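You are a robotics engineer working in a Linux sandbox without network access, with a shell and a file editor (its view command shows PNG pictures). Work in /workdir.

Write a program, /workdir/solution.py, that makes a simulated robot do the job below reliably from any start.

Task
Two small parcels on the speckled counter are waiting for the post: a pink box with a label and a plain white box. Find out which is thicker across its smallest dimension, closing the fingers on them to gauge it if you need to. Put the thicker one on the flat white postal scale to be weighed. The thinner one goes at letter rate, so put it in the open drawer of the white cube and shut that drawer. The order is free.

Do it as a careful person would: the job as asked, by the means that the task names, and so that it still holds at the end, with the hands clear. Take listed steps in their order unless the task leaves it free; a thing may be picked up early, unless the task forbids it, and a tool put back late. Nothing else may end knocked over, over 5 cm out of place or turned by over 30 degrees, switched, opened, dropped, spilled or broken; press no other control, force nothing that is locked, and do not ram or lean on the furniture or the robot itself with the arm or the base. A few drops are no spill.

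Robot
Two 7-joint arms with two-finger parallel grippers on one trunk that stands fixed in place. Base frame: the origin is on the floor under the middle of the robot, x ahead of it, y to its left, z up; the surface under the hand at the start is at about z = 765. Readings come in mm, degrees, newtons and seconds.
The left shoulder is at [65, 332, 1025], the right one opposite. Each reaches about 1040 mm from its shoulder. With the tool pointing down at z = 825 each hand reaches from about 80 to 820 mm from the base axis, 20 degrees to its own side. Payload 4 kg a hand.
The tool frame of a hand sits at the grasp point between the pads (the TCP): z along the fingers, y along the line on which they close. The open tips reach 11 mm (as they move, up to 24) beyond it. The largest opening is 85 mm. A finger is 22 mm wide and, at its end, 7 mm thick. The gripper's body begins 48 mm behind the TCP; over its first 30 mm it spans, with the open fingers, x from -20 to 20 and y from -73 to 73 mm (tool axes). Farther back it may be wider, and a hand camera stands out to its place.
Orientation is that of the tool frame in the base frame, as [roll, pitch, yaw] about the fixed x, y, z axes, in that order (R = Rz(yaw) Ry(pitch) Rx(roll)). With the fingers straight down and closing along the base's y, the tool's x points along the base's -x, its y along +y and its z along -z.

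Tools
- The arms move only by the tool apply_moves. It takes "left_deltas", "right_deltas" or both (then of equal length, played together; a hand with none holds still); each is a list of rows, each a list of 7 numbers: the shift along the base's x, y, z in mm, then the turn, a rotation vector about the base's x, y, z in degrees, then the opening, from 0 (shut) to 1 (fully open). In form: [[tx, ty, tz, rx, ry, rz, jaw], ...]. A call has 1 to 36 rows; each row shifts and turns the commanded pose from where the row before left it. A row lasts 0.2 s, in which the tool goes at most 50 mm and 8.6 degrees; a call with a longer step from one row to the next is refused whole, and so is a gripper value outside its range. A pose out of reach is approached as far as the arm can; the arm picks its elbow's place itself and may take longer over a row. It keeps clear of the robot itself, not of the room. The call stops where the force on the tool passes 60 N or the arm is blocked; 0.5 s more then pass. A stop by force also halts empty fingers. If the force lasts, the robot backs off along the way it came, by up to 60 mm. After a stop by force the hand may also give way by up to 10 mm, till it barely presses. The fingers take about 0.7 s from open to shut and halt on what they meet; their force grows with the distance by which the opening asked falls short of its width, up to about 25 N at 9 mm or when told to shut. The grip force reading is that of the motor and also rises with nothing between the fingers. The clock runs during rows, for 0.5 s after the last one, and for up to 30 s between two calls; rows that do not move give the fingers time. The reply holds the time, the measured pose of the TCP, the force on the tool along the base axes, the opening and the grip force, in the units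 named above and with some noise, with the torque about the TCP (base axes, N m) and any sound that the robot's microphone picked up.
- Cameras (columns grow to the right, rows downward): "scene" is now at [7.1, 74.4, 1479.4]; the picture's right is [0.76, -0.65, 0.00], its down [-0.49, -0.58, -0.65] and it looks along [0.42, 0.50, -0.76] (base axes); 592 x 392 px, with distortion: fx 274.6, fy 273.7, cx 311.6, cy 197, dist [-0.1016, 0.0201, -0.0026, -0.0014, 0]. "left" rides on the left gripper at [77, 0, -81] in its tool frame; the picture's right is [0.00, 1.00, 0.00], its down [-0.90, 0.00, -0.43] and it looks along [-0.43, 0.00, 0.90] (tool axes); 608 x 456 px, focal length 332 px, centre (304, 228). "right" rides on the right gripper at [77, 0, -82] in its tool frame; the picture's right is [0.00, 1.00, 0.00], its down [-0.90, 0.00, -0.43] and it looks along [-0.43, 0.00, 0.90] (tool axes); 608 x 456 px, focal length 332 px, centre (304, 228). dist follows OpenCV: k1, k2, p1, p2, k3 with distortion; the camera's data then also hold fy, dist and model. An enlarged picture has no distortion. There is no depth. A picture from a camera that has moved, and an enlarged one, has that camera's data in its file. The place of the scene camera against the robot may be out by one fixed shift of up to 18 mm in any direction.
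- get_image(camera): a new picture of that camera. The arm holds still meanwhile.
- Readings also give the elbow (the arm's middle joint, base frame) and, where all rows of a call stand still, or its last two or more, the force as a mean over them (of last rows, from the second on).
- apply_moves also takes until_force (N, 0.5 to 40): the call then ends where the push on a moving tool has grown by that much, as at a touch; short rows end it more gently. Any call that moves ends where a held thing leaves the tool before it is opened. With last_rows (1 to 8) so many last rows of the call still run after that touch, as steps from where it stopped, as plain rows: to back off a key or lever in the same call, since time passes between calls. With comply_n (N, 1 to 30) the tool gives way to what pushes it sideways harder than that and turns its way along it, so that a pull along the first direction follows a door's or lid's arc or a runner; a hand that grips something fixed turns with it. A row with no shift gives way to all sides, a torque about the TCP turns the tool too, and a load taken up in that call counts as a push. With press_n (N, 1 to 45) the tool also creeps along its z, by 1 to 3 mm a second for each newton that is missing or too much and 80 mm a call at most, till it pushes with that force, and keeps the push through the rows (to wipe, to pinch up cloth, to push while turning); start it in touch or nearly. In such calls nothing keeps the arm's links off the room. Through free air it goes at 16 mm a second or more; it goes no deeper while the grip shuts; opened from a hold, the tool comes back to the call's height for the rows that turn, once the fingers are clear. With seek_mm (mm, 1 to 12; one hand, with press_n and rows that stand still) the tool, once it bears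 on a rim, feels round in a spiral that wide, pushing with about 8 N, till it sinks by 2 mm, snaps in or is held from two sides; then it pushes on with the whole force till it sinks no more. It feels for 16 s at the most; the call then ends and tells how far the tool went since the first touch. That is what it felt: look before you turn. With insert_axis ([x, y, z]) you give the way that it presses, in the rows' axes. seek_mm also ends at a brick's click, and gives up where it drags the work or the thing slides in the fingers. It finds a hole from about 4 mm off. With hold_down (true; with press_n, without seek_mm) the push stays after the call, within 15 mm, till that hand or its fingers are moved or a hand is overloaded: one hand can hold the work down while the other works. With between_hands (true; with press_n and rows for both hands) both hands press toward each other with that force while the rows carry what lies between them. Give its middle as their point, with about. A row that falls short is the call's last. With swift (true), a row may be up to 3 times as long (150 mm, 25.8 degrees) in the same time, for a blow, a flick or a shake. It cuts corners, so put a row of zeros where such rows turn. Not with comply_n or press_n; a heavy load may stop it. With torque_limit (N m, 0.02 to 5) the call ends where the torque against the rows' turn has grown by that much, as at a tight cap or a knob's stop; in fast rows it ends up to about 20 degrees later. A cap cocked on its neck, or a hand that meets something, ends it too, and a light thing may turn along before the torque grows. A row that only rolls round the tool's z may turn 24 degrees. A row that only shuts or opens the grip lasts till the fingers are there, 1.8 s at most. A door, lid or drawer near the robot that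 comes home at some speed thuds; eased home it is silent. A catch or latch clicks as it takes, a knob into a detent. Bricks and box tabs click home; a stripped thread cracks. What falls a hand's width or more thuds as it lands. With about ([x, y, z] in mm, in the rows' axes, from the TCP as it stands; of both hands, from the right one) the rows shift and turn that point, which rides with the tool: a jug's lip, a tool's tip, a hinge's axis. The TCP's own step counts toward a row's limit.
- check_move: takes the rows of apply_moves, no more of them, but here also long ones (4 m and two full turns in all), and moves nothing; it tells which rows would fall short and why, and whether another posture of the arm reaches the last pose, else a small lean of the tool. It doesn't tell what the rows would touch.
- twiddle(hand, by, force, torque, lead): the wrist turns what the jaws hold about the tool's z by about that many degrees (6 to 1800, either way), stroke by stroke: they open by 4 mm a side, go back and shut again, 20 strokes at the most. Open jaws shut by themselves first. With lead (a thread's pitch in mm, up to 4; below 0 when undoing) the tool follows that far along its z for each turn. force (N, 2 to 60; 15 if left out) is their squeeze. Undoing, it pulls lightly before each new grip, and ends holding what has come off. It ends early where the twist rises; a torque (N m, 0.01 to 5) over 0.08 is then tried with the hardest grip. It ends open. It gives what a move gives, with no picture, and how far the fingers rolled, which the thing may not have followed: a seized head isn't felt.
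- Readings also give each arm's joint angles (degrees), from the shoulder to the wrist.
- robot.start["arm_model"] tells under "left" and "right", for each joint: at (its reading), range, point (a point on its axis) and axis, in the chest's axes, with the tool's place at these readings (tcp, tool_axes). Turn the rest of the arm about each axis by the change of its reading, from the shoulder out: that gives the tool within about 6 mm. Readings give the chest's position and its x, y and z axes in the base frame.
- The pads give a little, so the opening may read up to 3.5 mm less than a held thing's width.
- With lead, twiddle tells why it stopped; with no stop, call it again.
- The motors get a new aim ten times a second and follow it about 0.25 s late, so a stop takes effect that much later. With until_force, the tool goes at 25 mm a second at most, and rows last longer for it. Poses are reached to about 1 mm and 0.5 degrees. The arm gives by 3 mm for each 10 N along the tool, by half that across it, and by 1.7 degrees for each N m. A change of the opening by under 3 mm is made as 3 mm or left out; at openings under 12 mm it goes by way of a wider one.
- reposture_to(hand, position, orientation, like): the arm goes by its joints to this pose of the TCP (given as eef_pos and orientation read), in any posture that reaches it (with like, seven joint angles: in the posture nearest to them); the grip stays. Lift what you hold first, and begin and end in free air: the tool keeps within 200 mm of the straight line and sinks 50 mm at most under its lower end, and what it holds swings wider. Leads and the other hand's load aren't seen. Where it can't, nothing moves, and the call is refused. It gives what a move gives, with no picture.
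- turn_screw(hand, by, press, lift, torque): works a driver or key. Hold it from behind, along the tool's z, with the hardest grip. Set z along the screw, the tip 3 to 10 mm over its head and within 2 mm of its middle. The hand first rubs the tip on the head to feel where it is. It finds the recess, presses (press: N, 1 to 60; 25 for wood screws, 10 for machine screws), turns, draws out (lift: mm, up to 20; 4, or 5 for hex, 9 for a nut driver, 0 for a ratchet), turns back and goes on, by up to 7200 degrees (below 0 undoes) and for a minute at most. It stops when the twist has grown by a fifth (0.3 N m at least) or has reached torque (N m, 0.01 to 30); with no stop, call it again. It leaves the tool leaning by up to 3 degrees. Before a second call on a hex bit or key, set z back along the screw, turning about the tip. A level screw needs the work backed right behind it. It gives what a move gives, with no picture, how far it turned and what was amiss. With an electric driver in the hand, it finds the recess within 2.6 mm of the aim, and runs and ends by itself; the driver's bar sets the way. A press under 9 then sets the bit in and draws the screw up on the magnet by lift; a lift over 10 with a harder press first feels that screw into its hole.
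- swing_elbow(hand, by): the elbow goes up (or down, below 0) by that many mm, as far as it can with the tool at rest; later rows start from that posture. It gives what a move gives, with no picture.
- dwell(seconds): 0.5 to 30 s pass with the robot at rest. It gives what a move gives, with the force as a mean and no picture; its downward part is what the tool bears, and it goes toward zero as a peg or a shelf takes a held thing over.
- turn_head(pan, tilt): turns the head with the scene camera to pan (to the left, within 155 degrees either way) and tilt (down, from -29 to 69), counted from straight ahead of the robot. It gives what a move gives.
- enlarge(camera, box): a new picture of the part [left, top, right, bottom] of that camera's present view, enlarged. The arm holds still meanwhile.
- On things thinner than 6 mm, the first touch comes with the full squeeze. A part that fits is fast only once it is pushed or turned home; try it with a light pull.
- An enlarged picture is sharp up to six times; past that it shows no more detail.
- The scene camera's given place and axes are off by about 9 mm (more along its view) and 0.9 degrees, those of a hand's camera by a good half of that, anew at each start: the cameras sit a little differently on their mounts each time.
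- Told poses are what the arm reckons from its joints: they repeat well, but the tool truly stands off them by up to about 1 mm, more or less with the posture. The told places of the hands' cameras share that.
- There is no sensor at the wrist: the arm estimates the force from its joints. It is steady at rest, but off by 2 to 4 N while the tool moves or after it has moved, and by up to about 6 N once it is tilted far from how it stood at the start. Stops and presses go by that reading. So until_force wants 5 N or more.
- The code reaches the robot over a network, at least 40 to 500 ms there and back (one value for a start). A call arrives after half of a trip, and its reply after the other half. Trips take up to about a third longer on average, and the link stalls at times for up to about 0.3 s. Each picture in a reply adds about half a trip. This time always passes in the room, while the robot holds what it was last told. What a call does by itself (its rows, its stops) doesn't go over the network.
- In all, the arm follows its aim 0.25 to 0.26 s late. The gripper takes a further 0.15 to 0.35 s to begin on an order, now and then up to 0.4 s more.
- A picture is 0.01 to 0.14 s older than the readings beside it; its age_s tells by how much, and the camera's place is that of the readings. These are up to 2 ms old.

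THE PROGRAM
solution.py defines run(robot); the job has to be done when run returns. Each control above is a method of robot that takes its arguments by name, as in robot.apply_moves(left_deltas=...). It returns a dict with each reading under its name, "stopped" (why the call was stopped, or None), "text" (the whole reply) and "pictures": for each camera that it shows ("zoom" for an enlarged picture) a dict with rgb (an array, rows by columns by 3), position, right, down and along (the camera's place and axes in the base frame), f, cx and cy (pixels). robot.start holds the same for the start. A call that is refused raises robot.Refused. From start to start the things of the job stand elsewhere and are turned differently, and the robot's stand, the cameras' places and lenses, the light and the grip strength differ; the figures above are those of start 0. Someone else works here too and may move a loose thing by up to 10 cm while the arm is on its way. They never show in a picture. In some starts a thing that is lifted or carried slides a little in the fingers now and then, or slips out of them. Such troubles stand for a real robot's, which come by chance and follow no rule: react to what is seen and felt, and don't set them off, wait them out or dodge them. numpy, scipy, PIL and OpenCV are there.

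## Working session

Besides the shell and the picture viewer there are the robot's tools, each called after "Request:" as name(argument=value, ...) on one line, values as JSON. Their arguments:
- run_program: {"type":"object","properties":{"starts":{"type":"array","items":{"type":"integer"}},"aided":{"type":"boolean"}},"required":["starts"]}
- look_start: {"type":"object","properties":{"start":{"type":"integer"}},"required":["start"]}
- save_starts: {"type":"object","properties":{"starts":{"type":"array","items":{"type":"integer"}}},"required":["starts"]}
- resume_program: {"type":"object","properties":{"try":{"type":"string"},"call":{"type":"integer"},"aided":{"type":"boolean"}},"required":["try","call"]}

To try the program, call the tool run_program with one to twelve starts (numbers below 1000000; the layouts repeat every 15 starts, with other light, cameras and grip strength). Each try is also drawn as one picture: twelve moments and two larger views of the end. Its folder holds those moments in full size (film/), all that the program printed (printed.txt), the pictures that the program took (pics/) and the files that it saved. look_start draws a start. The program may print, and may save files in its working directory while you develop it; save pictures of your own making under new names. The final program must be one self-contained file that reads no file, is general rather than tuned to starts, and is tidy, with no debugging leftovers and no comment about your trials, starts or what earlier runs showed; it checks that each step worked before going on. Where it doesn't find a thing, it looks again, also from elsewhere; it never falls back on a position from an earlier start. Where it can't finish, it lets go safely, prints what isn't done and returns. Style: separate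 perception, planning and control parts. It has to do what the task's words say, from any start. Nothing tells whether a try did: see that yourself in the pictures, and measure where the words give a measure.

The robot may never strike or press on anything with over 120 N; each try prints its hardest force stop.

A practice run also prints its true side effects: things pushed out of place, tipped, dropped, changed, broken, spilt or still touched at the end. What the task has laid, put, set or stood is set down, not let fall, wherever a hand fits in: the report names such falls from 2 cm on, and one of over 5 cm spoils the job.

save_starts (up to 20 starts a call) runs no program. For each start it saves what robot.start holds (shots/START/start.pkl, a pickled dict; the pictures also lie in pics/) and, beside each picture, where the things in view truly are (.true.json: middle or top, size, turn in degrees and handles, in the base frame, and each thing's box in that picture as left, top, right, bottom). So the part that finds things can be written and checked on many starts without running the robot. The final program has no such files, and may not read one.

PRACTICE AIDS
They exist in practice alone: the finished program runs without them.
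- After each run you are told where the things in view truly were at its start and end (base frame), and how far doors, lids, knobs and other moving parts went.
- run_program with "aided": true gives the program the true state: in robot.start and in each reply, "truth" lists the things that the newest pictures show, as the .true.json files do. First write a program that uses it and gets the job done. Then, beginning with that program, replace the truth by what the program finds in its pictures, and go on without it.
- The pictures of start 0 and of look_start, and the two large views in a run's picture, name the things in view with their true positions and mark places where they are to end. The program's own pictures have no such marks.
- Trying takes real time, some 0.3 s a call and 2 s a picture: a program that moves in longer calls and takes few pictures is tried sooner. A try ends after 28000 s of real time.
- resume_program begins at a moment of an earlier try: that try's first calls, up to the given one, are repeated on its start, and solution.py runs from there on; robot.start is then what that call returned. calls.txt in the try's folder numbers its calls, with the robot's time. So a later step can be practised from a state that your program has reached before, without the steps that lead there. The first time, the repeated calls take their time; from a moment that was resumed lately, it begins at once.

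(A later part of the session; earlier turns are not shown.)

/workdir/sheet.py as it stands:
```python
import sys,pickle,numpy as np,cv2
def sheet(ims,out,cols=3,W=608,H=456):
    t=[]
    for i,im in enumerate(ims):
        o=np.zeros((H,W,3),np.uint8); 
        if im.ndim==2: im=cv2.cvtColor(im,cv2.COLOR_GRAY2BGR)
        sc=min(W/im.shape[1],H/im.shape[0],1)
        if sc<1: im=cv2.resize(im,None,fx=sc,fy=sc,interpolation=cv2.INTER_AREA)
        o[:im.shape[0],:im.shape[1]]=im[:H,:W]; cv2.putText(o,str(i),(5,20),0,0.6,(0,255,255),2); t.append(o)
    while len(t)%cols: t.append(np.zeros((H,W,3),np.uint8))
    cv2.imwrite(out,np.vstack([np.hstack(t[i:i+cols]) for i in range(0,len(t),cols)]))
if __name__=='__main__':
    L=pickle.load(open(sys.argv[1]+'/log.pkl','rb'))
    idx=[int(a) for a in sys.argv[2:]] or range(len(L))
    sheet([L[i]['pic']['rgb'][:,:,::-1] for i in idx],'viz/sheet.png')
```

```bash
cd /workdir && cat src/g_job.py src/z_dev.py test_drop.py
```

```text
# ======================================================================================================================
# The job
# ======================================================================================================================

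ATTEMPTS = 12
SURVEYS = 3
TURNS = 6
DOUBT = 6.0  # mm: a smaller difference in thickness than this is not trusted from afar


class CannotFinish(Exception):
    """A part of the job is beyond further tries."""


class Job:
    def __init__(self, robot):
        self.arm = Arm(robot)
        self.scene = None
        self.colour = None  # of the parcel that is being dealt with
        self.held = None    # that parcel in the tool frame, its first axis across the fingers, its third to go up
        self.label = None   # where the label faces, once the pink parcel may have tumbled

    @property
    def parcel(self):
        return self.scene.parcels[self.colour]

    @parcel.setter
    def parcel(self, box):
        self.scene.parcels[self.colour] = box

    # Getting about and looking

    def travel(self, goal, opening=MAX_OPENING):
        """Takes the empty hand from one pose in free air to another."""
        route = plan_route(self.arm.pose, goal, hand_parts(max(opening, self.arm.opening)), self.scene.obstacles())
        if route is None:
            raise Setback("there is no free way for the hand")
        self.arm.opening = opening
        self.arm.move(route)

    def rise(self):
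        """Draws the empty hand out from among the things."""
        if self.arm.pose.position[2] < TRAVEL_HEIGHT - 10:
            way_out, _ = plan_exit(self.arm.pose, hand_parts(self.arm.opening), self.scene.obstacles(), TRAVEL_HEIGHT)
            self.arm.move(way_out, CAREFUL)

    def views_from(self, poses):
        views = []
        for pose in poses:
            self.travel(pose)
            views.append(self.arm.look())
        return views

    def survey(self):
        """Calibrates the camera and finds the four things, looking again from elsewhere while one is missing."""
        for attempt in range(SURVEYS):
            views = []
            for pose in survey_poses(attempt):
                self.arm.move([pose])
                views.append(self.arm.look())
            self.arm.mount = calibrate_mount(views)
            views = [replace(view, mount=self.arm.mount) for view in views]
            found = {"cube": find_cube(views), "scale": find_scale(views)}
            if None not in found.values():
                found |= {colour: find_parcel(views, colour, found["cube"], found["scale"])
                          for colour in ("pink", "white")}
            missing = [name for name, thing in found.items() if thing is None]
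            if not missing:
                self.scene = Scene(found.pop("cube"), found.pop("scale"), found)
                return
            print(f"Not seen yet: {', '.join(missing)}.")
        raise CannotFinish(f"not found: {', '.join(missing)}")

    def relocate(self):
        """Looks for the parcel round where it should be and in the drawer, then all over the counter."""
        cube, near = self.scene.cube, self.parcel.centre
        searches = [(close_views(self.scene, near), near, 220)]
        if cube.opening > 100:
            inside = (drawer_views(cube), cube.to_world([cube.drawer_middle, 0, 0]), 200)
            searches.insert(0 if cube.drawer_floor.covers(near, 10) else 1, inside)
        searches += [(survey_poses(attempt), HOME.position, 600) for attempt in range(SURVEYS)]
        for poses, middle, radius in searches:
            views = self.views_from(poses)
            box = refind_parcel(views, self.colour, self.scene, middle, radius)
            if box is not None:
                self.parcel = box
                self.label = label_side(views, box) if self.colour == "pink" else None
                return
        raise CannotFinish("it is nowhere to be seen")

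    def check_held(self):
        view = self.arm.look()
        self.held = track_held(view, self.colour, self.held) or self.held
        return view

    def check_scale(self, view, parcel):
        self.scene.scale = shifted_scale(replace(view, blinds=(parcel,)), self.scene.scale) or self.scene.scale

    def check_drawer(self):
        """Looks how far the drawer stands open."""
        cube = self.scene.cube
        opening = drawer_opening(self.views_from([side_view(cube)]), cube)
        if abs(opening - cube.opening) > 15:
            self.scene.cube = replace(cube, opening=opening)
        return opening

    # Taking a parcel

    def approach(self, reach):
        """Goes to just above a pose at the parcel and has a last look. Returns the pose, corrected by that look."""
        expected = self.parcel
        self.travel(reach.way_out[-1], reach.opening)
        self.arm.move(reach.way_out[-2::-1] + [hover_over(reach, expected)], CAREFUL)
        seen = track_parcel(self.arm.look(), self.colour, expected)
        if seen is None or span(seen.centre, expected.centre) > 5:
            raise Setback("it is not where it was")
        self.parcel = seen
        return reach.pose.shifted(seen.centre - expected.centre)

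    def drag_free(self):
        """Draws the parcel away from what hems it in, with the fingertips on its top."""
        drag = plan_drag(self.scene, self.colour)
        if drag is None:
            raise CannotFinish("there is no room for the fingers at it")
        reach, shift = drag
        pose = self.approach(reach)
        if not self.arm.touch(pose.position - self.arm.pose.position + 8 * pose.axes[:, 2]):
            raise Setback("the fingertips did not meet it")
        self.arm.move([self.arm.pose.shifted(shift)], SLOW, press_n=6)
        self.parcel = replace(self.parcel, centre=self.parcel.centre + shift)
        self.rise()
        self.relocate()

    def find_grasp(self):
        """A grasp across the parcel's narrower side, after making room for one if need be."""
        if self.parcel.size[0] > WIDEST_GRASP:
            raise CannotFinish("it lies so that it is too wide for the fingers")
        grasp = plan_grasp(self.scene, self.colour)
        if grasp is None:
            self.drag_free()
            grasp = plan_grasp(self.scene, self.colour)
        if grasp is None:
            raise Setback("there is no room for the fingers round it")
        return grasp

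    def pick_up(self, grasp):
        self.arm.feel_along([self.approach(grasp)])
        hand = self.arm.pose
        held = self.parcel.along(hand.axes[:, 1], UP).seen_from(hand.position, hand.axes)
        self.arm.grip(held.size[0])
        self.held = replace(held, centre=held.centre * [1, 0, 1])
        lift = max(CARRY_HEIGHT - self.parcel.bottom, 25)
        self.arm.move([hand.shifted(hand.axes[:, 2] * lift / hand.axes[2, 2])], CAREFUL)
        self.check_held()

    def turn_label_up(self):
        """Turns a parcel that has tumbled back to how it lay, a quarter turn at a time, on the counter."""
        for _ in range(TURNS):
            if self.label is None or self.label @ self.parcel.axes[:, 2] > 0.5:
                return
            grasp = None
            if self.scene.ground(self.parcel.centre) == COUNTER_HEIGHT and self.parcel.tilt < 5:
                grasp = plan_grasp(self.scene, self.colour, partial(turning_options, label=self.label))
            self.pick_up(grasp or self.find_grasp())
            if grasp:
                across, along, _ = self.held.axes.T
                self.held = self.held.along(across, -along * np.sign(along[2]))
            self.set_aside(twist=90 if self.held.size[0] < self.held.size[1] <= WIDEST_GRASP else 0)
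            self.relocate()
        print(f"The {self.colour} parcel could not be turned label up.")

    # Putting it down

    def plan_release(self, place):
        release = plan_release(self.scene, self.colour, place, self.held)
        if release is None:
            raise Setback(f"held like this, it cannot be set down {place.name}")
        return release

    def carry(self, goal):
        route = plan_carry(self.scene, self.colour, self.held, self.arm.pose, goal)
        if route is None:
            raise Setback("there is no free way to carry it")
        self.arm.move(route, CAREFUL)

    def lift_out(self, height):
        """Raises the held parcel from among the things."""
        parts, obstacles = hand_parts(self.arm.width) + [self.held], self.scene.obstacles(self.colour)
        self.arm.feel_along(plan_exit(self.arm.pose, parts, obstacles, height)[0])

    def has_room_to(self, goal, place):
        return has_room([self.arm.pose, goal], hand_parts(self.arm.width) + [self.held],
                        self.scene.obstacles(self.colour, place.surface.top), LEAST_ROOM)

    def bring(self, place_in):
        """Carries the held parcel over a place, low for as long as can be. Returns how to set it down."""
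        place = place_in(self.scene)
        release = self.plan_release(place)
        if place.surface.covers(self.arm.pose.carry(self.held).centre):
            low = release.pose.at_height(self.arm.pose.position[2])
            if self.has_room_to(low, place):
                self.arm.feel_along([low])
                return replace(release, way_out=[low])
            self.lift_out(release.way_out[-1].position[2])
        else:
            self.carry(release.way_out[-1].shifted(place.way_in).at_height(CARRY_HEIGHT + height_over_foot(self.held)))
            view = self.check_held()
            if place_in is on_the_scale:
                self.check_scale(view, self.arm.pose.carry(self.held))
                if span(self.scene.pan.centre, place.surface.centre) > 1:
                    return self.bring(place_in)
            release = self.plan_release(place)
            self.arm.move([self.arm.pose.at_height(release.way_out[-1].position[2])], CAREFUL)
        if self.has_room_to(release.way_out[-1], place):
            self.arm.move([release.way_out[-1]], CAREFUL)
        else:
            self.carry(release.way_out[-1])
        return release

    def set_down(self, release, level):
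        """Lowers the held parcel till it rests on a surface at this level, lets go and draws the hand out."""
        if release.way_out[-1].position[2] > release.pose.position[2] + 25:
            above = release.pose.shifted(-release.pose.axes[:, 2] * 18)
            self.arm.move(release.way_out[-2::-1] + [above], SLOW, until_force=8)
        for _ in range(3):
            self.check_held()
            gap = self.arm.pose.carry(self.held).bottom - level
            if gap > 45:
                raise Setback("the hand touched something on its way")
            self.arm.touch(-UP * (max(gap, 0) + 10))
            if self.arm.pose.carry(self.held).bottom - level < 6:
                self.let_go(release.opening)
                return
        raise Setback("it does not come down on the surface")

    def set_aside(self, twist=0):
        """Sets the held parcel down on a free spot of the counter."""
        if self.scene.cube.drawer_floor.covers(self.arm.pose.position, 10):
            self.lift_out(TRAVEL_HEIGHT)
        release = self.plan_release(on_the_counter(self.scene, self.colour, self.arm.pose, twist))
        self.carry(release.way_out[-1])
        self.set_down(release, COUNTER_HEIGHT)

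    def let_go(self, opening):
        if self.held is not None:
            self.parcel, self.held = self.scene.settled(self.arm.pose.carry(self.held)), None
        self.arm.set_opening(opening)
        self.rise()

    def free_hand(self):
        """Empties the hand after a setback and takes it up; what it still holds is set down on the counter."""
        if self.arm.holding:
            with suppress(Setback):
                self.set_aside()
        if self.arm.holding:
            with suppress(Setback):
                self.arm.move([self.arm.pose.at_height(COUNTER_HEIGHT)], SLOW, until_force=6)
        self.let_go(max(self.arm.opening, self.arm.width + 16) if self.arm.opening else 0)

    def confirm(self, place_in):
        """Checks that the parcel is seen to rest on the place."""
        view = self.arm.look()
        seen = track_parcel(view, self.colour, self.parcel)
        if seen is None:
            self.relocate()
        else:
            self.parcel = seen
        if place_in is on_the_scale:
            self.check_scale(view, self.parcel)
        place = place_in(self.scene)
        if not place.bears(self.parcel):
            raise Setback(f"it does not rest well {place.name}")

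    def with_parcel(self, colour, action):
        """Does something with a parcel; after each setback it frees the hand, finds the parcel and begins afresh."""
        self.colour, self.label = colour, None
        for attempt in range(ATTEMPTS):
            try:
                if attempt:
                    self.free_hand()
                    self.relocate()
                return action()
            except Setback as setback:
                print(f"Setback with the {colour} parcel: {setback}.")
        raise CannotFinish("none of the tries worked")

    # The steps

    def measure(self):
        """The parcel's thickness: between the fingers if it stands on edge, else by a close look."""
        if self.parcel.size[2] < self.parcel.size[0]:
            views = self.views_from(close_views(self.scene, self.parcel.centre))
            box, support = fit_size(views, self.colour, self.parcel)
            if support < CLEAR_SUPPORT:
                raise Setback("it is not where it was")
            return box.size.min()
        grasp = self.find_grasp()
        self.arm.feel_along([self.approach(grasp)])
        thickness = self.arm.gauge(self.parcel.size[0])
        self.let_go(grasp.opening)
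        return thickness

    def compare(self):
        """The colours of the thinner and the thicker parcel."""
        thickness = {colour: box.size.min() for colour, box in self.scene.parcels.items()}
        if abs(thickness["pink"] - thickness["white"]) < DOUBT:
            thickness = {colour: self.with_parcel(colour, self.measure) for colour in thickness}
        print("Thickness: " + ", ".join(f"{colour} {value:.0f} mm" for colour, value in thickness.items()) + ".")
        return sorted(thickness, key=thickness.get)

    def deliver(self, colour, place_in):
        def attempt():
            self.turn_label_up()
            self.pick_up(self.find_grasp())
            self.set_down(self.bring(place_in), place_in(self.scene).surface.top)
            self.confirm(place_in)

        try:
            self.with_parcel(colour, attempt)
        except CannotFinish:
            self.free_hand()
            if not place_in(self.scene).bears(self.parcel):
                raise
            self.confirm(place_in)
            print(f"The {colour} parcel fell into its place and could not be laid afresh.")
        print(f"The {colour} parcel is {place_in(self.scene).name}.")

    def shut_drawer(self):
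        for _ in range(3):
            way, home = plan_push(self.scene.cube)
            inward = turn("z", self.scene.cube.yaw)[:, 0]
            try:
                self.travel(way[0], opening=0)
                self.arm.move(way[1:], CAREFUL)
                if self.arm.push(home.shifted(-12 * inward), most=22):
                    self.arm.move([home.shifted(8 * inward)], 1, until_force=7)
                self.arm.move([self.arm.pose.shifted(-70 * inward), self.arm.pose.shifted(-110 * inward + 110 * UP)])
            except Setback as setback:
                print(f"Setback with the drawer: {setback}.")
                self.rise()
            opening = self.check_drawer()
            if opening < 6:
                print("The drawer is shut.")
                return
        raise CannotFinish(f"the drawer stays open by {opening:.0f} mm")

    def post(self, colour):
        self.check_drawer()
        self.deliver(colour, in_the_drawer)
        self.shut_drawer()

    def weigh(self, colour):
        self.deliver(colour, on_the_scale)

    def steps(self):
        """The two halves of the job; the thicker parcel goes first if it may be in the way of the thinner one."""
        thin, thick = self.compare()
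        steps = [(f"posting the {thin} parcel in the drawer and shutting it", partial(self.post, thin)),
                 (f"putting the {thick} parcel on the scale", partial(self.weigh, thick))]
        grasp = plan_grasp(self.scene, thin)
        return steps if grasp and grasp.room > 10 and abs(grasp.pose.tilt) < 5 else steps[::-1]

    def try_to(self, name, step):
        """Does a step and returns its result; where it cannot be finished, says so and frees the hand."""
        try:
            return step()
        except (Setback, CannotFinish) as trouble:
            print(f"Not done: {name} ({trouble}).")
            if self.scene is not None:
                with suppress(Setback):
                    self.free_hand()
            return None

    def prepare(self):
        self.arm.get_ready()
        self.survey()
        return self.steps()


def run(robot):
    job = Job(robot)
    steps = job.try_to("finding and comparing the parcels, nor any of the rest", job.prepare)
    if steps:
        for name, step in steps + [("taking the hand clear", partial(job.travel, HOME))]:
            job.try_to(name, step)


# ---- dev logging only ----
import pickle, time, traceback, builtins
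_out = open('out.txt', 'w', buffering=1)
_LOG = []
def _d(*a): builtins.print(*a, file=_out)
def print(*a): builtins.print(*a); _d('##', *a)
np.set_printoptions(precision=1, suppress=True, linewidth=200)
def _fmt(x):
    if isinstance(x, Box): return f'Box({x.centre} {x.size} yaw={x.yaw:.0f} tilt={x.tilt:.0f})'
    if isinstance(x, Pose): return f'Pose({x.position} {x.angles})'
    if isinstance(x, Reach): return f'Reach({_fmt(x.pose)} open={x.opening:.0f} room={x.room:.1f} out={[p.position.round().tolist() for p in x.way_out]})'
    if isinstance(x, Cube): return f'Cube({x.origin} {x.yaw:.1f} {x.opening:.0f})'
    if isinstance(x, (list, tuple)): return '[' + ', '.join(map(_fmt, x)) + ']'
    return str(x)
_last = {}
def _trace(name):
    f = globals()[name]
    def g(*a, **k):
        t = time.process_time(); r = f(*a, **k)
        if name in ('best_of', 'fit_box'): _last['s'] = r[1]; return r
        _d(f'  {name} -> {_fmt(r)} t={time.process_time()-t:.1f}', f"s={_last.get('s',0):.2f}" if name.startswith(('track','refind','shifted','find')) else '')
        if name.startswith(('track_p', 'track_h', 'shifted_s', 'refind')) and _LOG:
            b = r if r is None or name != 'track_held' else a[0].hand.carry(r)
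            _LOG[-1].setdefault('fits', []).append((name, None if b is None else (b.centre, b.size, b.axes), _last.get('s')))
        return r
    globals()[name] = g
for _n in 'best_of fit_box calibrate_mount find_cube find_scale find_parcel refind_parcel track_parcel track_held label_side shifted_scale drawer_opening plan_grasp plan_release plan_carry plan_drag'.split():
    if _n in globals(): _trace(_n)
class _Spy:
    def __init__(s, robot): s.r = robot; s.start = robot.start; s.Refused = robot.Refused; s.state = robot.start; s.n = 0
    def __getattr__(s, name):
        f = getattr(s.r, name)
        def g(**k):
            r = f(**k); s.n += 1
            if name == 'get_image':
                who = traceback.extract_stack()[-3].name
                _LOG.append(dict(tag=who, cam='left', pic=r['pictures']['left'], truth=r.get('truth'), state={k: v for k, v in s.state.items() if k not in ('pictures', 'truth')}))
                _d(f'{s.n} pic {len(_LOG)-1} {who}')
            else:
                s.state = r
                who = '/'.join(fr.name for fr in traceback.extract_stack()[-5:-2])
                extra = {k: v for k, v in r.items() if k not in s.start and 'joints allow' not in k and k != 'truth' and 'mean force' not in k and not k.startswith('stopped')}
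                _d(s.n, who, r['time_s'], r['left_eef_pos'], np.round(r['left_orientation']), 'q', np.round(r['left_joint angles']).astype(int), 'F', r['left_contact_force'], 'w', r['left_gripper_width'], r['left_gripper_force'], (r['stopped'] or '')[:70], extra or '')
            return r
        return g
_run = run
def run(robot):
    try: _run(_Spy(robot))
    except Exception:
        _d(traceback.format_exc()); raise
    finally: pickle.dump(_LOG, open('log.pkl', 'wb'))


# ---- test only: lets each parcel go once at an awkward spot ----
import os
_rng = np.random.default_rng(int.from_bytes(os.urandom(4), 'little'))
_dropped = set()
_room_to = Job.has_room_to
def _test(self, goal, place):
    c = self.colour
    if c not in _dropped and not place.surface.covers(self.arm.pose.position):
        _dropped.add(c)
        if c == 'pink':
            off = _rng.uniform(-195, -95)
            spot = goal.shifted([0, self.scene.cube.origin[1] + off - goal.position[1], 0])
        else:
            off = _rng.uniform(-108, -78)
            spot = goal.shifted([off, 0, 0])
        self.arm.move([spot], CAREFUL)
        _d(f'## test drop {c} at {off:.0f}')
        self.arm.set_opening(self.arm.width + 6)
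        raise Setback('test drop')
    return _room_to(self, goal, place)
Job.has_room_to = _test
```

```bash
cd /workdir && cat src/b_view.py src/c_fit.py
```

```text
# ======================================================================================================================
# Perception: pictures and their calibration
# ======================================================================================================================

def blur(image, sigma):
    return cv2.GaussianBlur(image, (0, 0), sigma)


def disc(radius):
    return cv2.getStructuringElement(cv2.MORPH_ELLIPSE, (2 * radius + 1, 2 * radius + 1))


def gradients(image):
    return cv2.Sobel(image, cv2.CV_32F, 1, 0, scale=1 / 8), cv2.Sobel(image, cv2.CV_32F, 0, 1, scale=1 / 8)


@dataclass(frozen=True, eq=False)
class View:
    """One picture of the hand camera, with the maps worked out from it."""
    picture: dict
    hand: Pose
    opening: float
    mount: np.ndarray  # the camera's mounting error in its own frame: shift and rotation vector
    blinds: tuple = ()  # boxes that block the sight

    @cached_property
    def camera(self):
        """Place and axes of the camera."""
        axes = np.column_stack([self.picture[name] for name in ("right", "down", "along")])
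        return (self.picture["position"] + axes @ self.mount[:3],
                axes @ Rotation.from_rotvec(self.mount[3:], degrees=True).as_matrix())

    @cached_property
    def middle(self):
        return np.array([self.picture["cx"], self.picture["cy"]]) - 0.5

    def project(self, points):
        position, axes = self.camera
        local = (points - position) @ axes
        return self.middle + self.picture["f"] * local[..., :2] / np.maximum(local[..., 2:], 1.0)

    def on_counter(self, pixels):
        """Where the rays through these pixels meet the counter."""
        position, axes = self.camera
        rays = np.column_stack([(pixels - self.middle) / self.picture["f"], np.ones(len(pixels))]) @ axes.T
        return position[:2] + rays[:, :2] * (COUNTER_HEIGHT - position[2]) / rays[:, 2:]

    def sample(self, image, points):
        """Values of a map of this picture at a two-dimensional array of points; zero outside it."""
        return cv2.remap(image, self.project(points).astype(np.float32), None, cv2.INTER_LINEAR)

    def sees(self, points):
        return self.sample(self.free.astype(np.float32), points) > 0.99

    def silhouette(self, boxes):
        mask = np.zeros(self.grey.shape, np.uint8)
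        for box in boxes:
            pixels = np.clip(self.project(box.corners), -3000, 3000).astype(np.int32)
            cv2.fillConvexPoly(mask, cv2.convexHull(pixels), 1)
        return mask

    @cached_property
    def rgb(self):
        return np.asarray(self.picture["rgb"], np.float32)

    @cached_property
    def grey(self):
        return np.log(self.rgb.mean(2) + 10)

    @cached_property
    def free(self):
        """True where neither the dark fingers nor the blinds are in the way."""
        near = self.silhouette(map(self.hand.carry, finger_parts(self.opening)))
        shade = blur(self.rgb.max(2), 1.0)
        dark = (shade < 1.4 * np.percentile(shade[near > 0], 25) + 10).astype(np.uint8) & cv2.dilate(near, disc(15))
        hidden = cv2.morphologyEx(dark, cv2.MORPH_CLOSE, disc(12)) | self.silhouette(self.blinds)
        return np.pad(cv2.dilate(hidden, disc(5))[2:-2, 2:-2] == 0, 2)

    @cached_property
    def tint(self):
        """Red and blue against green, free of the picture's colour cast."""
        colour = np.log(blur(self.rgb, 1.0) + 10)
        tint = colour[..., ::2] - colour[..., 1:2]
        return tint - np.median(tint[self.free], 0)

    @cached_property
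    def pink_patches(self):
        """Masks of the pink things, and of the labels on them."""
        bare = (self.tint[..., 0] > 0.18) & (self.tint[..., 1] > 0.01) & self.free
        bare = cv2.morphologyEx(bare.astype(np.uint8), cv2.MORPH_OPEN, np.ones((3, 3), np.uint8))
        whole = bare.copy()
        for outline in cv2.findContours(bare, cv2.RETR_EXTERNAL, cv2.CHAIN_APPROX_SIMPLE)[0]:
            cv2.fillConvexPoly(whole, cv2.convexHull(outline), 1)
        inner = cv2.erode(whole, disc(2))
        return whole, (cv2.dilate(inner & (1 - bare), disc(4)) & inner) > 0

    @cached_property
    def pink(self):
        """One where the picture shows a pink thing."""
        return blur(self.pink_patches[0].astype(np.float32), 1.5)

    @cached_property
    def white(self):
        """One where the picture shows a plain surface that is not pink: no speckles, at most straight edges."""
        dx, dy = gradients(blur(self.grey, 1.3))
        xx, xy, yy = (blur(product, 2.5) for product in (dx * dx, dx * dy, dy * dy))
        speckle = np.sqrt(np.maximum((xx + yy) / 2 - np.hypot((xx - yy) / 2, xy), 0))
        grain = np.percentile(speckle[self.free], 5)
        return np.clip((grain + 0.0035 - speckle) / 0.002, 0, 1).astype(np.float32) * (1 - self.pink)

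    @cached_property
    def edges(self):
        """Per pixel, an edge's direction as a doubled angle, whatever its contrast, and whether it is in sight.

        There is one map for each slack, the blur in pixels that lets a rough guess feel an edge.
        """
        slopes = [gradients(blur(self.grey, 1.0)), gradients(blur(self.tint[..., 0], 0.7))]
        power = sum(dx * dx + dy * dy for dx, dy in slopes)
        scale = (self.free & ~self.pink_patches[1]) / (0.5 * power + blur(power, 2.5) + 0.005 ** 2)
        sharp = np.dstack([sum(dx * dx - dy * dy for dx, dy in slopes) * scale,
                           sum(2 * dx * dy for dx, dy in slopes) * scale, self.free]).astype(np.float32)
        return {0: sharp, **{slack: blur(sharp, slack) for slack in (1.5, 3)}}


def grid(height, cell):
    """A level raster of points over the stretch of counter that the left hand can work on."""
    xs, ys = np.meshgrid(np.arange(120.0, 900.0, cell), np.arange(-200.0, 1020.0, cell))
    return np.dstack([xs, ys, np.full(xs.shape, height)])


def speckle_features(view, cell=1.5):
    """Places on the counter and descriptors of distinctive spots, looked for in a plan view of the picture."""
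    points = grid(COUNTER_HEIGHT, cell)
    plan = view.sample(view.grey, points)
    contrast = np.clip(128 + 500 * (plan - blur(plan, 8)), 0, 255).astype(np.uint8)
    usable = cv2.erode(view.sees(points).astype(np.uint8), disc(12))
    spots, descriptors = cv2.SIFT_create(1500, enable_precise_upscale=True).detectAndCompute(contrast, usable)
    return points[0, 0] + cell * np.array([(*spot.pt, 0) for spot in spots]).reshape(-1, 3), descriptors


def calibrate_mount(views):
    """The camera's mounting error at which the counter's speckles coincide in all views."""
    features = [speckle_features(view) for view in views]
    pairs = []
    for a, b in itertools.combinations(range(len(views)), 2):
        (places_a, found_a), (places_b, found_b) = features[a], features[b]
        if min(len(places_a), len(places_b)) < 2:
            continue
        matches = [(best.queryIdx, best.trainIdx) for best, second in cv2.BFMatcher().knnMatch(found_a, found_b, k=2)
                   if best.distance < 0.75 * second.distance
                   and span(places_a[best.queryIdx], places_b[best.trainIdx]) < 80]
        if len(matches) >= 8:
            i, j = np.array(matches)[::1 + len(matches) // 60].T
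            pairs.append((a, views[a].project(places_a[i]), b, views[b].project(places_b[j])))

    def misfit(mount, tolerance):
        tried = [replace(view, mount=mount) for view in views]
        misses = [(tried[a].on_counter(in_a) - tried[b].on_counter(in_b)).ravel() for a, in_a, b, in_b in pairs]
        forgiven = [np.sign(miss) * np.sqrt(np.log1p((miss / tolerance) ** 2)) for miss in misses]
        return np.concatenate(forgiven + [mount / [2, 2, 2, 0.25, 0.25, 0.25]])

    mount = np.zeros(6)
    for tolerance in (8.0, 1.5):
        mount = least_squares(misfit, mount, args=(tolerance,)).x
    return mount


# ======================================================================================================================
# Perception: fitting shapes to pictures. Support is about 0 for nothing and towards 1 for a clear sight of the shape.
# ======================================================================================================================

BOX_EDGES = np.array([(i, i | bit) for i in range(8) for bit in (1, 2, 4) if not i & bit])
BOX_EDGE_FACES = np.sign(CORNERS[BOX_EDGES].sum(1))
EDGE_STOPS = np.linspace(0.1, 0.9, 9, dtype=np.float32)


def edge_support(view, ends, slack):
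    """For line segments between pairs of pixels: how well the picture's edges back each, and how much each counts."""
    starts = ends[..., 0, :].astype(np.float32)
    along = ends[..., 1, :].astype(np.float32) - starts
    length = np.linalg.norm(along, axis=-1) + 1e-6
    pixels = starts[..., None, :] + along[..., None, :] * EDGE_STOPS[:, None]
    found = cv2.remap(view.edges[slack], pixels.reshape(len(ends), -1, 2), None, cv2.INTER_LINEAR)
    found = np.einsum("nekc->nec", found.reshape(*length.shape, -1, 3)) / len(EDGE_STOPS)
    dx, dy = along[..., 0] / length, along[..., 1] / length
    weight = np.minimum(length / 50, 1)
    return (found[..., 0] * (dy * dy - dx * dx) - found[..., 1] * 2 * dx * dy) * weight, found[..., 2] * weight


def box_support(views, colour, centres, sizes, axes, slack):
    """The support for each of many cuboids, from their visible edges and the colour within their outlines."""
    corners = centres[:, None] + (CORNERS * sizes[:, None]) @ axes.transpose(0, 2, 1)
    support, weight = np.zeros(len(centres)), np.ones(len(centres))
    for view in views:
        eye = np.einsum("ni,nij->nj", view.camera[0] - centres, axes)
        facing = (BOX_EDGE_FACES * eye[:, None] > sizes[:, None] / 2).any(-1)
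        pixels = view.project(corners)
        backed, counts = ((part * facing).sum(1) for part in edge_support(view, pixels[:, BOX_EDGES], slack))
        inside = (0.55 * pixels + 0.45 * pixels.mean(1, keepdims=True)).astype(np.float32)
        filled = cv2.remap(getattr(view, colour), inside, None, cv2.INTER_LINEAR, borderValue=1).mean(1)
        support += backed - 0.25 * (1 - filled) * counts
        weight += counts
    return support / weight


def cube_support(views, guesses, slack):
    """The support for the cube at each row of x, y, yaw and drawer opening."""
    ends = Cube.outline(guesses[:, 3]) @ turn("z", guesses[:, 2]).transpose(0, 2, 1)[:, None]
    ends += (guesses[:, :3] * LEVEL + UP * COUNTER_HEIGHT)[:, None, None]
    backed, counts = np.sum([edge_support(view, view.project(ends), slack) for view in views], (0, 3))
    return backed / (counts + 6)


def maximise(score, spread, rounds=9, trials=240):
    """Cross-entropy search round zero for the parameters that score best; those with no spread stay zero."""
    random, free = np.random.default_rng(0), np.flatnonzero(spread)
    best, scatter = np.zeros(len(spread)), np.diag(np.asarray(spread, float)[free] ** 2)
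    for _ in range(rounds):
        tried = np.tile(best, (trials, 1))
        tried[1:, free] += random.multivariate_normal(np.zeros(len(free)), scatter, trials - 1, method="cholesky")
        elite = tried[np.argsort(score(tried))[-trials // 10:]]
        best, scatter = elite.mean(0), 0.3 * scatter + 0.7 * np.cov(elite[:, free].T)
    return best, float(score(best[None])[0])


def varied(box, changes):
    """Centres, sizes and axes of a box after rows of shift, turn and growth (from its foot up) in its own axes."""
    sizes = np.maximum(box.size + changes[:, 6:], 8)
    centres = box.to_world(changes[:, :3] + UP * (sizes - box.size) / 2)
    return centres, sizes, box.axes @ Rotation.from_rotvec(changes[:, 3:6], degrees=True).as_matrix()


def fit_box(views, colour, box, shift, twist, growth=(0, 0, 0), slacks=(1.5, 0), trials=240):
    """The best-supported cuboid within about this shift, twist and growth of a guess, and its support."""
    spread = np.array([*shift, *twist, *growth], float)
    for slack in slacks:
        change, support = maximise(lambda changes: box_support(views, colour, *varied(box, changes), slack),
                                   spread, trials=trials)
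        box, spread = Box(*(part[0] for part in varied(box, change[None]))), 0.4 * spread
    return box, support


def fit_size(views, colour, box):
    """Like fit_box for a standing cuboid, but first tries each face over a long way, one at a time."""
    for axis, side in 2 * [(0, 1), (0, -1), (1, 1), (1, -1), (2, 0)]:
        changes = np.zeros((71, 9))
        changes[:, 6 + axis] = np.arange(-35, 36)
        changes[:, axis] = side * changes[:, 6 + axis] / 2
        options = varied(box, changes)
        best = box_support(views, colour, *options, 0).argmax()
        box = Box(*(part[best] for part in options))
    box, support = fit_box(views, colour, box, (1.5, 1.5, 0), (0, 0, 2), (2, 2, 2), slacks=(0,))
    return box.upright(), support


def fit_cube(views, cube, spread):
    guess, spread = np.array([*cube.origin[:2], cube.yaw, cube.opening]), np.array(spread, float)
    for slack in (1.5, 0):
        change, support = maximise(lambda changes: cube_support(views, guess + changes, slack), spread)
        guess, spread = guess + change, 0.4 * spread
    return Cube(np.array([*guess[:2], COUNTER_HEIGHT]), *guess[2:]), support


def best_guesses(views, colour, feet, sizes, count):
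    """Of upright cuboids with these sizes on these spots, turned at random, the few best that are not alike."""
    yaws = np.random.default_rng(1).uniform(0, 180, len(feet))
    centres, axes = feet + UP * sizes / 2, turn("z", yaws)
    rough = np.concatenate([box_support(views, colour, centres[batch], sizes[batch], axes[batch], 3)
                            for batch in np.array_split(np.arange(len(feet)), 1 + len(feet) // 2000)])
    guesses = []
    for _ in range(count):
        i = rough.argmax()
        guesses.append(Box(centres[i], sizes[i], axes[i]))
        rough[(np.linalg.norm(centres - centres[i], axis=1) < 12) & (np.abs(wrap(2 * (yaws - yaws[i]))) < 24)] = -1
    return guesses


def best_of(fits):
    return max(fits, key=lambda fit: fit[1], default=(None, 0.0))
```

```bash
cd /workdir && cat src/d_find.py; cat t15.py; cat brief.py qs.py edit.py; ls runs; ls runs/011* | head -30
```

```text
# ======================================================================================================================
# Perception: finding the things of the job. Each function returns None for what it does not see clearly.
# ======================================================================================================================

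CLEAR_SUPPORT = 0.5
TRACK_SUPPORT = 0.43
HELD_SUPPORT = 0.27
CUBE_SUPPORT = 0.4


def colour_votes(views, colour, points):
    """For a raster of points, the share of the near views that show the colour there."""
    sees = [view.sees(points) & (span(points, view.camera[0]) < 480) for view in views]
    votes = sum(seen * view.sample(getattr(view, colour), points) for view, seen in zip(views, sees))
    return (votes / np.maximum(sum(sees), 2)).astype(np.float32)


def peaks(points, strength, count, apart):
    """The places on the counter under the highest values of a map, at least so far apart."""
    places = []
    while len(places) < count and strength.max() > 0:
        places.append(points.reshape(-1, 3)[strength.argmax()] * LEVEL + UP * COUNTER_HEIGHT)
        strength = np.where(span(points, places[-1]) < apart, 0, strength)
    return places


def scattered(place, deviation, count):
    return place + np.random.default_rng(2).normal(0, deviation, (count, 3)) * LEVEL


def find_cube(views):
    guesses = np.array(list(itertools.product(range(480, 820, 8), range(640, 1000, 8), (-6, 0, 6), (170, 200, 230))))
    rough = np.concatenate([cube_support(views, batch, 3) for batch in np.array_split(guesses, 30)])
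    fits = []
    for _ in range(8):
        x, y, yaw, opening = guess = guesses[rough.argmax()]
        fits.append(fit_cube(views, Cube(np.array([x, y, COUNTER_HEIGHT]), yaw, opening), (6, 5, 2, 10)))
        rough[np.abs(guesses - guess).max(1) < 12] = -1
    cube, support = best_of(fits)
    return track_cube(views, cube) if support > CUBE_SUPPORT else None


def track_cube(views, cube):
    """The cube close to where it was; its doubled edges call for several guesses."""
    guesses = [replace(cube, origin=cube.to_world([shift, 0, 0]), opening=cube.opening + shift + slide)
               for shift in (-10, 0, 10) for slide in (-9, 0, 9)]
    cube, support = best_of(fit_cube(views, guess, (2, 3, 0.5, 3)) for guess in guesses)
    return cube if support > CUBE_SUPPORT else None


def drawer_opening(views, cube):
    """How far the drawer of a cube at a known place stands open."""
    guesses = np.array([(*cube.origin[:2], cube.yaw, opening) for opening in range(0, 240)])
    return float(guesses[cube_support(views, guesses, 0).argmax(), 3])


def find_scale(views):
    """The scale, with the end that bears its display towards its own -y."""
    points = grid(COUNTER_HEIGHT + SCALE_SIZE[2], 3)
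    votes = colour_votes(views, "white", points)
    scale, support = best_of(
        fit_box(views, "white", guess, (6, 6, 0), (0, 0, 3))
        for place in peaks(points, cv2.blur(votes, (55, 55)) - cv2.blur(votes, (95, 95)), 5, 120)
        for guess in best_guesses(views, "white", scattered(place, 16, 3000), np.tile(SCALE_SIZE, (3000, 1)), 3))
    if support < CLEAR_SUPPORT:
        return None

    def markings(box):
        patch = box.to_world(SCALE_DISPLAY.to_world(np.concatenate([CORNERS, CORNERS / 2]) * SCALE_DISPLAY.size))[None]
        return sum((view.sees(patch) * (1 - view.sample(view.white, patch))).sum() for view in views)

    return max(scale, replace(scale, axes=scale.axes @ turn("z", 180)), key=markings)


def shifted_scale(view, scale):
    """The scale at its new place, if the picture shows that it was moved."""
    _, staying = fit_box([view], "white", scale, (3, 3, 0), (0, 0, 1))
    feet = scattered(scale.centre - UP * scale.size / 2, 60, 20000)
    moved, support = best_of(fit_box([view], "white", guess, (6, 6, 0), (0, 0, 3))
                             for guess in best_guesses([view], "white", feet, np.tile(scale.size, (len(feet), 1)), 6))
    if support < max(TRACK_SUPPORT, staying + 0.15):
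        return None
    return moved if moved.axes[:, 0] @ scale.axes[:, 0] > 0 else replace(moved, axes=moved.axes @ turn("z", 180))


def find_parcel(views, colour, cube, scale):
    """The parcel of this colour on the counter, with its three sizes measured."""
    points = grid(COUNTER_HEIGHT, 3)
    votes = [colour_votes(views, colour, points + UP * height) for height in (15, 50)]
    strength = np.max([blur(vote, 5) - blur(vote, 16) for vote in votes], 0) - 0.1
    taken = np.any([box.covers(points, 10) for box in [scale, cube.drawer_floor] + cube.parts], 0)
    sizes = np.random.default_rng(3).uniform([20, 50, 15], [80, 120, 125], (5000, 3))
    fits = []
    for place in peaks(points, strength * ~taken, 8, 50):
        guesses = best_guesses(views, colour, scattered(place, 8, len(sizes)), sizes, 5)
        rough, _ = best_of(fit_box(views, colour, guess, (4, 4, 0), (0, 0, 6), (8, 8, 8)) for guess in guesses)
        box, support = fit_size(views, colour, rough)
        if 12 < box.size.min() and box.size.max() < 160:
            fits.append((box, support))
        if best_of(fits)[1] > CLEAR_SUPPORT + 0.15:
            break
    box, support = best_of(fits)
    return box if support > CLEAR_SUPPORT else None


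def refind_parcel(views, colour, scene, near, radius):
    """A measured parcel anywhere round a point: on any of its faces, on any surface, or leaning on something."""
    points = grid(COUNTER_HEIGHT + 25, 3)
    cells = points[(colour_votes(views, colour, points) > 0.55) & (span(points, near) < radius)]
    if len(cells) < 10:
        return None
    random = np.random.default_rng(4)
    count = int(np.clip(15 * len(cells), 6000, 80000))
    feet = scattered(cells[random.integers(len(cells), size=count)], 4, count)
    feet[:, 2] = scene.ground(feet)
    size = scene.parcels[colour].size
    sizes = np.array([np.roll(size, turns) for turns in range(3)])[random.integers(3, size=count)]
    fits = [fit_box(views, colour, guess, (6, 6, 1.5), (0, 0, 6))
            for guess in best_guesses(views, colour, feet, sizes, 12)]
    flat, flat_support = best_of(fits)
    leaning, support = best_of(fit_box(views, colour, box, (8, 8, 8), (10, 10, 6), slacks=(3, 1.5, 0), trials=600)
                               for box, _ in sorted(fits, key=lambda fit: -fit[1])[:5])
    if support < flat_support + 0.04 or leaning.tilt < 3:
        leaning, support = flat, flat_support
    return leaning.upright() if support > CLEAR_SUPPORT else None


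def track_parcel(view, colour, box):
    """The parcel if it is within a few mm of where it was."""
    box, support = fit_box([view], colour, box, (3.5, 3.5, 0), (0, 0, 2.5))
    return box if support > TRACK_SUPPORT else None


def track_held(view, colour, held):
    """The parcel between the fingers, in the tool frame; it may have slid down or swung about the pads."""
    guess = view.hand.carry(held)
    box, support = best_of(
        fit_box([view], colour, replace(guess, centre=guess.centre - slide * UP), shift, (swing, 0, 1), slacks=(3, 1.5))
        for slide in (0, 10, 20, 30) for shift, swing in (((1.5, 2, 3), 1.5), ((1.5, 5, 6), 6)))
    return box.seen_from(view.hand.position, view.hand.axes) if support > HELD_SUPPORT else None


def label_side(views, box):
    """The direction in which the pink parcel's label faces; it is on one of the two largest faces."""
    normal, evidence = box.axes[:, box.size.argmin()], 0.0
    for view in views:
        slant = normal @ (view.camera[0] - box.centre) / np.linalg.norm(view.camera[0] - box.centre)
        patch = box.to_world(0.3 * CORNERS * box.size)[None] + np.sign(slant) * normal * box.size.min() / 2
        label = view.sample(view.pink_patches[1].astype(np.float32), patch)
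        evidence += slant * (view.sample(view.pink, patch) * (2 * label - 1)).sum()
    return normal if evidence > 0 else -normal
from dev import *
# offline: turning sequence for a label-down parcel in each layout
for d in sorted(glob.glob('runs/00[89]_*'),key=lambda d:int(d.split('start')[1])):
    L=load(d); T={}
    for l in L[:7]:
        for t in l['truth']: T[t['name']]=t
    c=T['white cube lower drawer']['centre']; cube=Cube(np.array([c[0]+232,c[1],765.]),0,200)
    sc=Box(np.array(T['postal scale']['centre'])-[0,0,.5],SCALE_SIZE,np.eye(3))
    pink=Box(np.array([c[0]-40,c[1]-250,777.]),np.array([60,89.5,24.]),turn('z',np.random.uniform(0,180)))
    S=Scene(cube,sc,{'pink':pink,'white':tbox(T['tag pack']).upright()}); label=-UP; out=[]
    t0=time.time()
    for k in range(6):
        box=S.parcels['pink']
        if label@box.axes[:,2]>.5: break
        g=plan_grasp(S,'pink',partial(turning_options,label=label)); turning=g is not None
        g=g or plan_grasp(S,'pink')
        hand=g.pose; held=box.along(hand.axes[:,1],UP).seen_from(hand.position,hand.axes); lab=hand.axes.T@label
        if turning:
            a,b,_=held.axes.T; held=held.along(a,-b*np.sign(b[2]))
        r=plan_release(S,'pink',on_the_counter(S,'pink',hand,90 if held.size[0] < held.size[1] <= WIDEST_GRASP else 0),held)
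        if r is None: out.append('NO RELEASE'); break
        st=hand.shifted(hand.axes[:,2]*45/hand.axes[2,2]); route=plan_carry(S,'pink',held,st,r.way_out[-1])
        S.parcels['pink']=S.settled(r.pose.carry(held)); label=r.pose.axes@lab
        out.append(f"{'T' if turning else 'M'}({hand.heading:.0f},{hand.tilt:.0f},z{hand.position[2]-765:.0f},r{g.room:.0f})->({r.pose.position[0]:.0f},{r.pose.position[1]:.0f},z{r.pose.position[2]-765:.0f};{r.pose.heading:.0f},{r.pose.tilt:.0f},r{r.room:.0f},n{route and len(route)})")
    print(d[9:],*out,f'{time.time()-t0:.1f}s')
import sys,glob,re,pickle
for d in sorted(glob.glob(f'runs/{sys.argv[1]}_*'),key=lambda d:int(d.split('start')[1])):
    print('==',d[5:])
    for l in open(d+'/out.txt'):
        if re.search(r'^## (test|Setback|Not|The \w+ parcel (c|f))|refind|label_side|plan_drag|shifted_scale -> B|Traceback|Error|out of reach',l): print('  ',l.rstrip()[:150])
import sys,re
for l in open(sys.argv[1]+'/out.txt'):
    m=re.match(r'(\d+) (\S+) ([\d.]+) (\[.*?\]) (\[.*?\]) q (\[.*?\])',l)
    if m and int(sys.argv[2])<=int(m.group(1))<=int(sys.argv[3]) and 'set_opening' not in l:
        p=[round(float(x)) for x in m.group(4)[1:-1].split(',')]; o=m.group(5)[1:-1].split()
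        print(m.group(1),m.group(2).split('/')[1][:9],p,'h',o[2],'t',-float(o[1]),re.sub(' +',' ',m.group(6)))
import os; os.chdir('/workdir')
def sub(path, old, new, count=1):
    s=open(path).read()
    assert s.count(old)>=1, (path, old)
    open(path,'w').write(s.replace(old,new,count))
def between(path, start, end, new):
    s=open(path).read()
    i=s.index(start); j=s.index(end,i) if end else len(s)
    open(path,'w').write(s[:i]+new+s[j:])
002_start0
003_start1
004_start0
005_start0
005_start2
005_start5
006_start5
007_start1
007_start10
007_start11
007_start12
007_start13
007_start14
007_start3
007_start4
007_start6
007_start7
007_start8
007_start9
008_start0
008_start1
008_start2
009_start10
009_start11
009_start12
009_start13
009_start14
009_start3
009_start4
009_start5
009_start6
009_start7
009_start8
009_start9
010_start12
010_start14
010_start2
010_start22
010_start29
010_start7
010_start8
010_start9
011_start0
011_start10
011_start12
011_start2
011_start7
011_start9
runs/011_start0:
calls.txt
film
film.png
log.pkl
out.txt
pics
printed.txt
solution.py

runs/011_start10:
calls.txt
film
film.png
log.pkl
out.txt
pics
printed.txt
solution.py

runs/011_start12:
calls.txt
film
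film.png
log.pkl
out.txt
pics
printed.txt
solution.py
```

```bash
cd /workdir && python3 qs.py runs/011_start7 1 140 | head -120; cat dev.py
```

```text
1 prepare [400, 380, 1100] h 90. t 0.0 [ 4 4 14 92 -1 84 -80]
2 get_ready [400, 380, 1100] h 90. t 0.0 [ -4 4 5 92 0 84 -81]
3 survey [380, 451, 1101] h 90. t -0.0 [-11 4 11 92 -1 84 -68]
5 survey [330, 179, 1099] h 90. t 0.0 [ 14 0 -16 97 0 83 -119]
7 survey [620, 131, 1102] h -0. t -0.0 [ 13 46 -26 29 19 107 -26]
9 survey [640, 420, 1099] h 0. t 12.0 [-25 33 -31 57 16 82 -1]
11 survey [560, 60, 1098] h -90. t -0.0 [ 13 43 -45 42 30 102 47]
13 survey [500, 330, 1101] h -90. t 0.0 [-34 25 -54 75 20 90 72]
15 survey [300, 450, 1080] h -90. t -15.0 [-66 -12 -44 109 6 74 111]
17 travel [308, 606, 1030] h -90. t -5.0 [-71 10 -30 101 9 68 128]
19 travel [351, 385, 1006] h 3. t -0.0 [-44 3 -34 112 2 66 7]
20 approach [352, 383, 818] h 2. t -0.0 [-31 26 -26 131 25 28 -18]
23 rise [352, 383, 1006] h 2. t 0.0 [-47 3 -38 112 2 65 6]
24 travel [358, 414, 1005] h 80. t -0.0 [-43 4 -28 110 2 66 -66]
26 travel [382, 383, 1005] h 0. t 0.0 [-46 8 -41 108 6 66 3]
28 travel [357, 355, 1005] h -80. t -0.0 [-56 5 -54 112 4 65 80]
30 travel [398, 354, 1004] h 90. t 0.0 [-32 9 -32 106 5 66 -92]
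31 approach [397, 353, 831] h 90. t 0.0 [ -23 27 -24 124 20 33 -106]
33 touch [398, 354, 814] h 90. t 0.0 [ -22 29 -24 124 23 30 -109]
34 drag_free [411, 374, 814] h 90. t 0.0 [ -25 31 -24 122 23 32 -106]
35 rise [410, 375, 1003] h 90. t 0.0 [-35 11 -33 104 7 66 -90]
36 travel [416, 406, 1004] h 80. t -0.0 [-39 13 -32 102 7 67 -75]
38 travel [441, 375, 1006] h 0. t 0.0 [-45 19 -51 99 16 69 -10]
40 travel [416, 345, 1007] h -80. t -0.0 [-56 25 -75 103 26 72 55]
42 travel [408, 373, 1005] h 4. t -0.0 [-49 15 -51 104 12 68 -10]
43 approach [409, 372, 821] h 4. t -0.0 [-34 33 -38 121 34 37 -30]
45 feel_alon [409, 373, 786] h 4. t -0.0 [-30 37 -32 123 38 30 -34]
50 pick_up [409, 373, 831] h 4. t 0.0 [-35 31 -38 121 32 38 -28]
52 carry [333, 491, 834] h 90. t 1.0 [-42 23 -15 127 13 31 -74]
54 bring [333, 491, 993] h 90. t 1.0 [-46 5 -18 112 3 63 -63]
55 _test [328, 638, 992] h 90. t 1.0 [-59 17 -13 98 5 65 -46]
58 rise [328, 638, 1006] h 90. t 1.0 [-58 16 -13 96 5 68 -46]
59 travel [335, 543, 1005] h 80. t -0.0 [-53 9 -17 105 3 66 -46]
61 travel [361, 564, 1005] h -0. t -0.0 [-60 15 -28 99 8 68 30]
63 travel [334, 588, 1005] h -80. t -0.0 [-77 17 -43 100 12 68 111]
65 travel [326, 509, 1005] h 101. t 45.0 [-123 -67 -65 121 -33 59 -35]
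66 approach [323, 518, 821] h 100. t 45.0 [-129 -80 -92 132 -61 41 -32]
68 feel_alon [318, 552, 788] h 101. t 45.0 [-136 -80 -100 134 -75 32 -21]
73 pick_up [326, 506, 834] h 101. t 45.0 [-126 -79 -90 132 -58 43 -35]
75 carry [398, 488, 859] h 111. t -20.0 [-175 -66 -87 112 -69 104 -4]
76 carry [399, 488, 860] h 110. t -20.0 [-175 -66 -87 112 -69 104 -4]
77 free_hand [401, 487, 844] h 110. t -20.0 [-175 -69 -87 113 -71 104 -3]
79 rise [401, 489, 854] h 110. t -20.0 [-175 -63 -91 112 -68 99 -4]
81 rise [399, 492, 869] h 110. t -20.0 [-175 -66 -86 111 -68 105 -4]
83 rise [396, 497, 890] h 110. t -19.0 [-175 -60 -87 110 -64 102 -6]
85 rise [396, 502, 905] h 109. t -19.0 [-175 -58 -87 109 -63 102 -6]
87 rise [396, 506, 919] h 109. t -19.0 [-176 -55 -88 107 -60 100 -9]
89 rise [395, 509, 934] h 108. t -19.0 [-175 -51 -90 106 -58 99 -11]
91 rise [393, 513, 950] h 108. t -18.0 [-175 -48 -90 104 -56 98 -12]
93 rise [391, 518, 971] h 108. t -18.0 [-175 -51 -84 102 -56 105 -11]
95 rise [390, 523, 994] h 107. t -17.0 [-175 -46 -86 99 -53 103 -14]
97 rise [390, 525, 1006] h 107. t -17.0 [-175 -44 -88 97 -51 102 -16]
99 travel [376, 270, 1005] h -4. t -0.0 [-106 -29 -86 108 -29 76 33]
100 approach [379, 269, 893] h -5. t -0.0 [-118 -36 -100 120 -42 60 44]
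102 feel_alon [380, 269, 848] h -5. t -0.0 [-123 -40 -107 124 -49 54 50]
108 pick_up [379, 268, 894] h -5. t -0.0 [-118 -36 -100 120 -42 60 44]
110 carry [466, 343, 895] h -0. t -1.0 [-140 -43 -107 105 -44 68 48]
112 bring [466, 343, 879] h -0. t -1.0 [-141 -44 -108 107 -46 66 50]
113 _test [531, 344, 879] h 0. t -1.0 [-146 -50 -112 94 -48 72 45]
116 rise [532, 344, 1005] h 0. t -1.0 [-145 -41 -106 81 -39 87 37]
117 travel [536, 373, 1004] h 80. t -0.0 [-146 -51 -89 81 -52 96 -30]
119 travel [560, 344, 1006] h 0. t -0.0 [-148 -44 -107 76 -41 89 36]
121 travel [536, 315, 1004] h -80. t 0.0 [-148 -34 -123 82 -28 79 105]
123 travel [432, 342, 1007] h 1. t -0.0 [-130 -32 -95 100 -32 80 40]
124 approach [432, 344, 881] h 1. t 0.0 [-137 -41 -106 113 -45 63 51]
126 feel_alon [433, 342, 839] h 1. t 0.0 [-140 -45 -110 116 -51 58 55]
132 pick_up [433, 341, 883] h 1. t -0.0 [-137 -40 -106 113 -45 63 50]
134 carry [465, 344, 887] h 0. t -0.0 [-140 -43 -108 106 -45 66 48]
136 bring [465, 344, 870] h 0. t -0.0 [-141 -44 -109 108 -47 64 50]
137 bring [612, 343, 869] h -0. t -0.0 [-154 -56 -116 76 -50 77 38]
139 touch [613, 343, 857] h -0. t -0.0 [-154 -57 -116 77 -51 76 38]
import pickle,glob,time,os,sys
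import numpy as np
for _f in sorted(glob.glob('/workdir/src/[a-y]_*.py')): exec(compile(open(_f).read(),_f,'exec'))
from sheet import sheet
RUNS=sorted(glob.glob('/workdir/runs/00[57]_*'),key=lambda d:int(d.split('start')[1]))
def mkview(l,mount=np.zeros(6)):
    s=l['state']; R=Rotation.from_euler('xyz',s['left_orientation'],degrees=True).as_matrix()
    return View(l['pic'],Pose.of(s['left_eef_pos'],R),s['left_gripper_width'],mount)
def load(d): return pickle.load(open(d+'/log.pkl','rb'))
def calib(d,L,redo=False):
    f=d+'/calib2.pkl'
    if redo or not os.path.exists(f): pickle.dump(calibrate_mount([mkview(l) for l in L if l['tag']=='survey']),open(f,'wb'))
    return pickle.load(open(f,'rb'))
def tbox(t): return Box(np.array(t['centre'],float),np.array(t['size'],float),turn('z',t['yaw']))
def draw(v,boxes,col=(0,255,0),im=None):
    if im is None:
        im=np.ascontiguousarray((255*(v.rgb[:,:,::-1]/255)**.8).astype(np.uint8))
    for b in boxes:
        p=v.project(b.corners)
        for i,j in BOX_EDGES: cv2.line(im,tuple(np.clip(p[i]*8,-1e5,1e5).astype(int).tolist()),tuple(np.clip(p[j]*8,-1e5,1e5).astype(int).tolist()),col,1,cv2.LINE_AA,3)
    return im
np.set_printoptions(precision=1,suppress=True,linewidth=200)
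```

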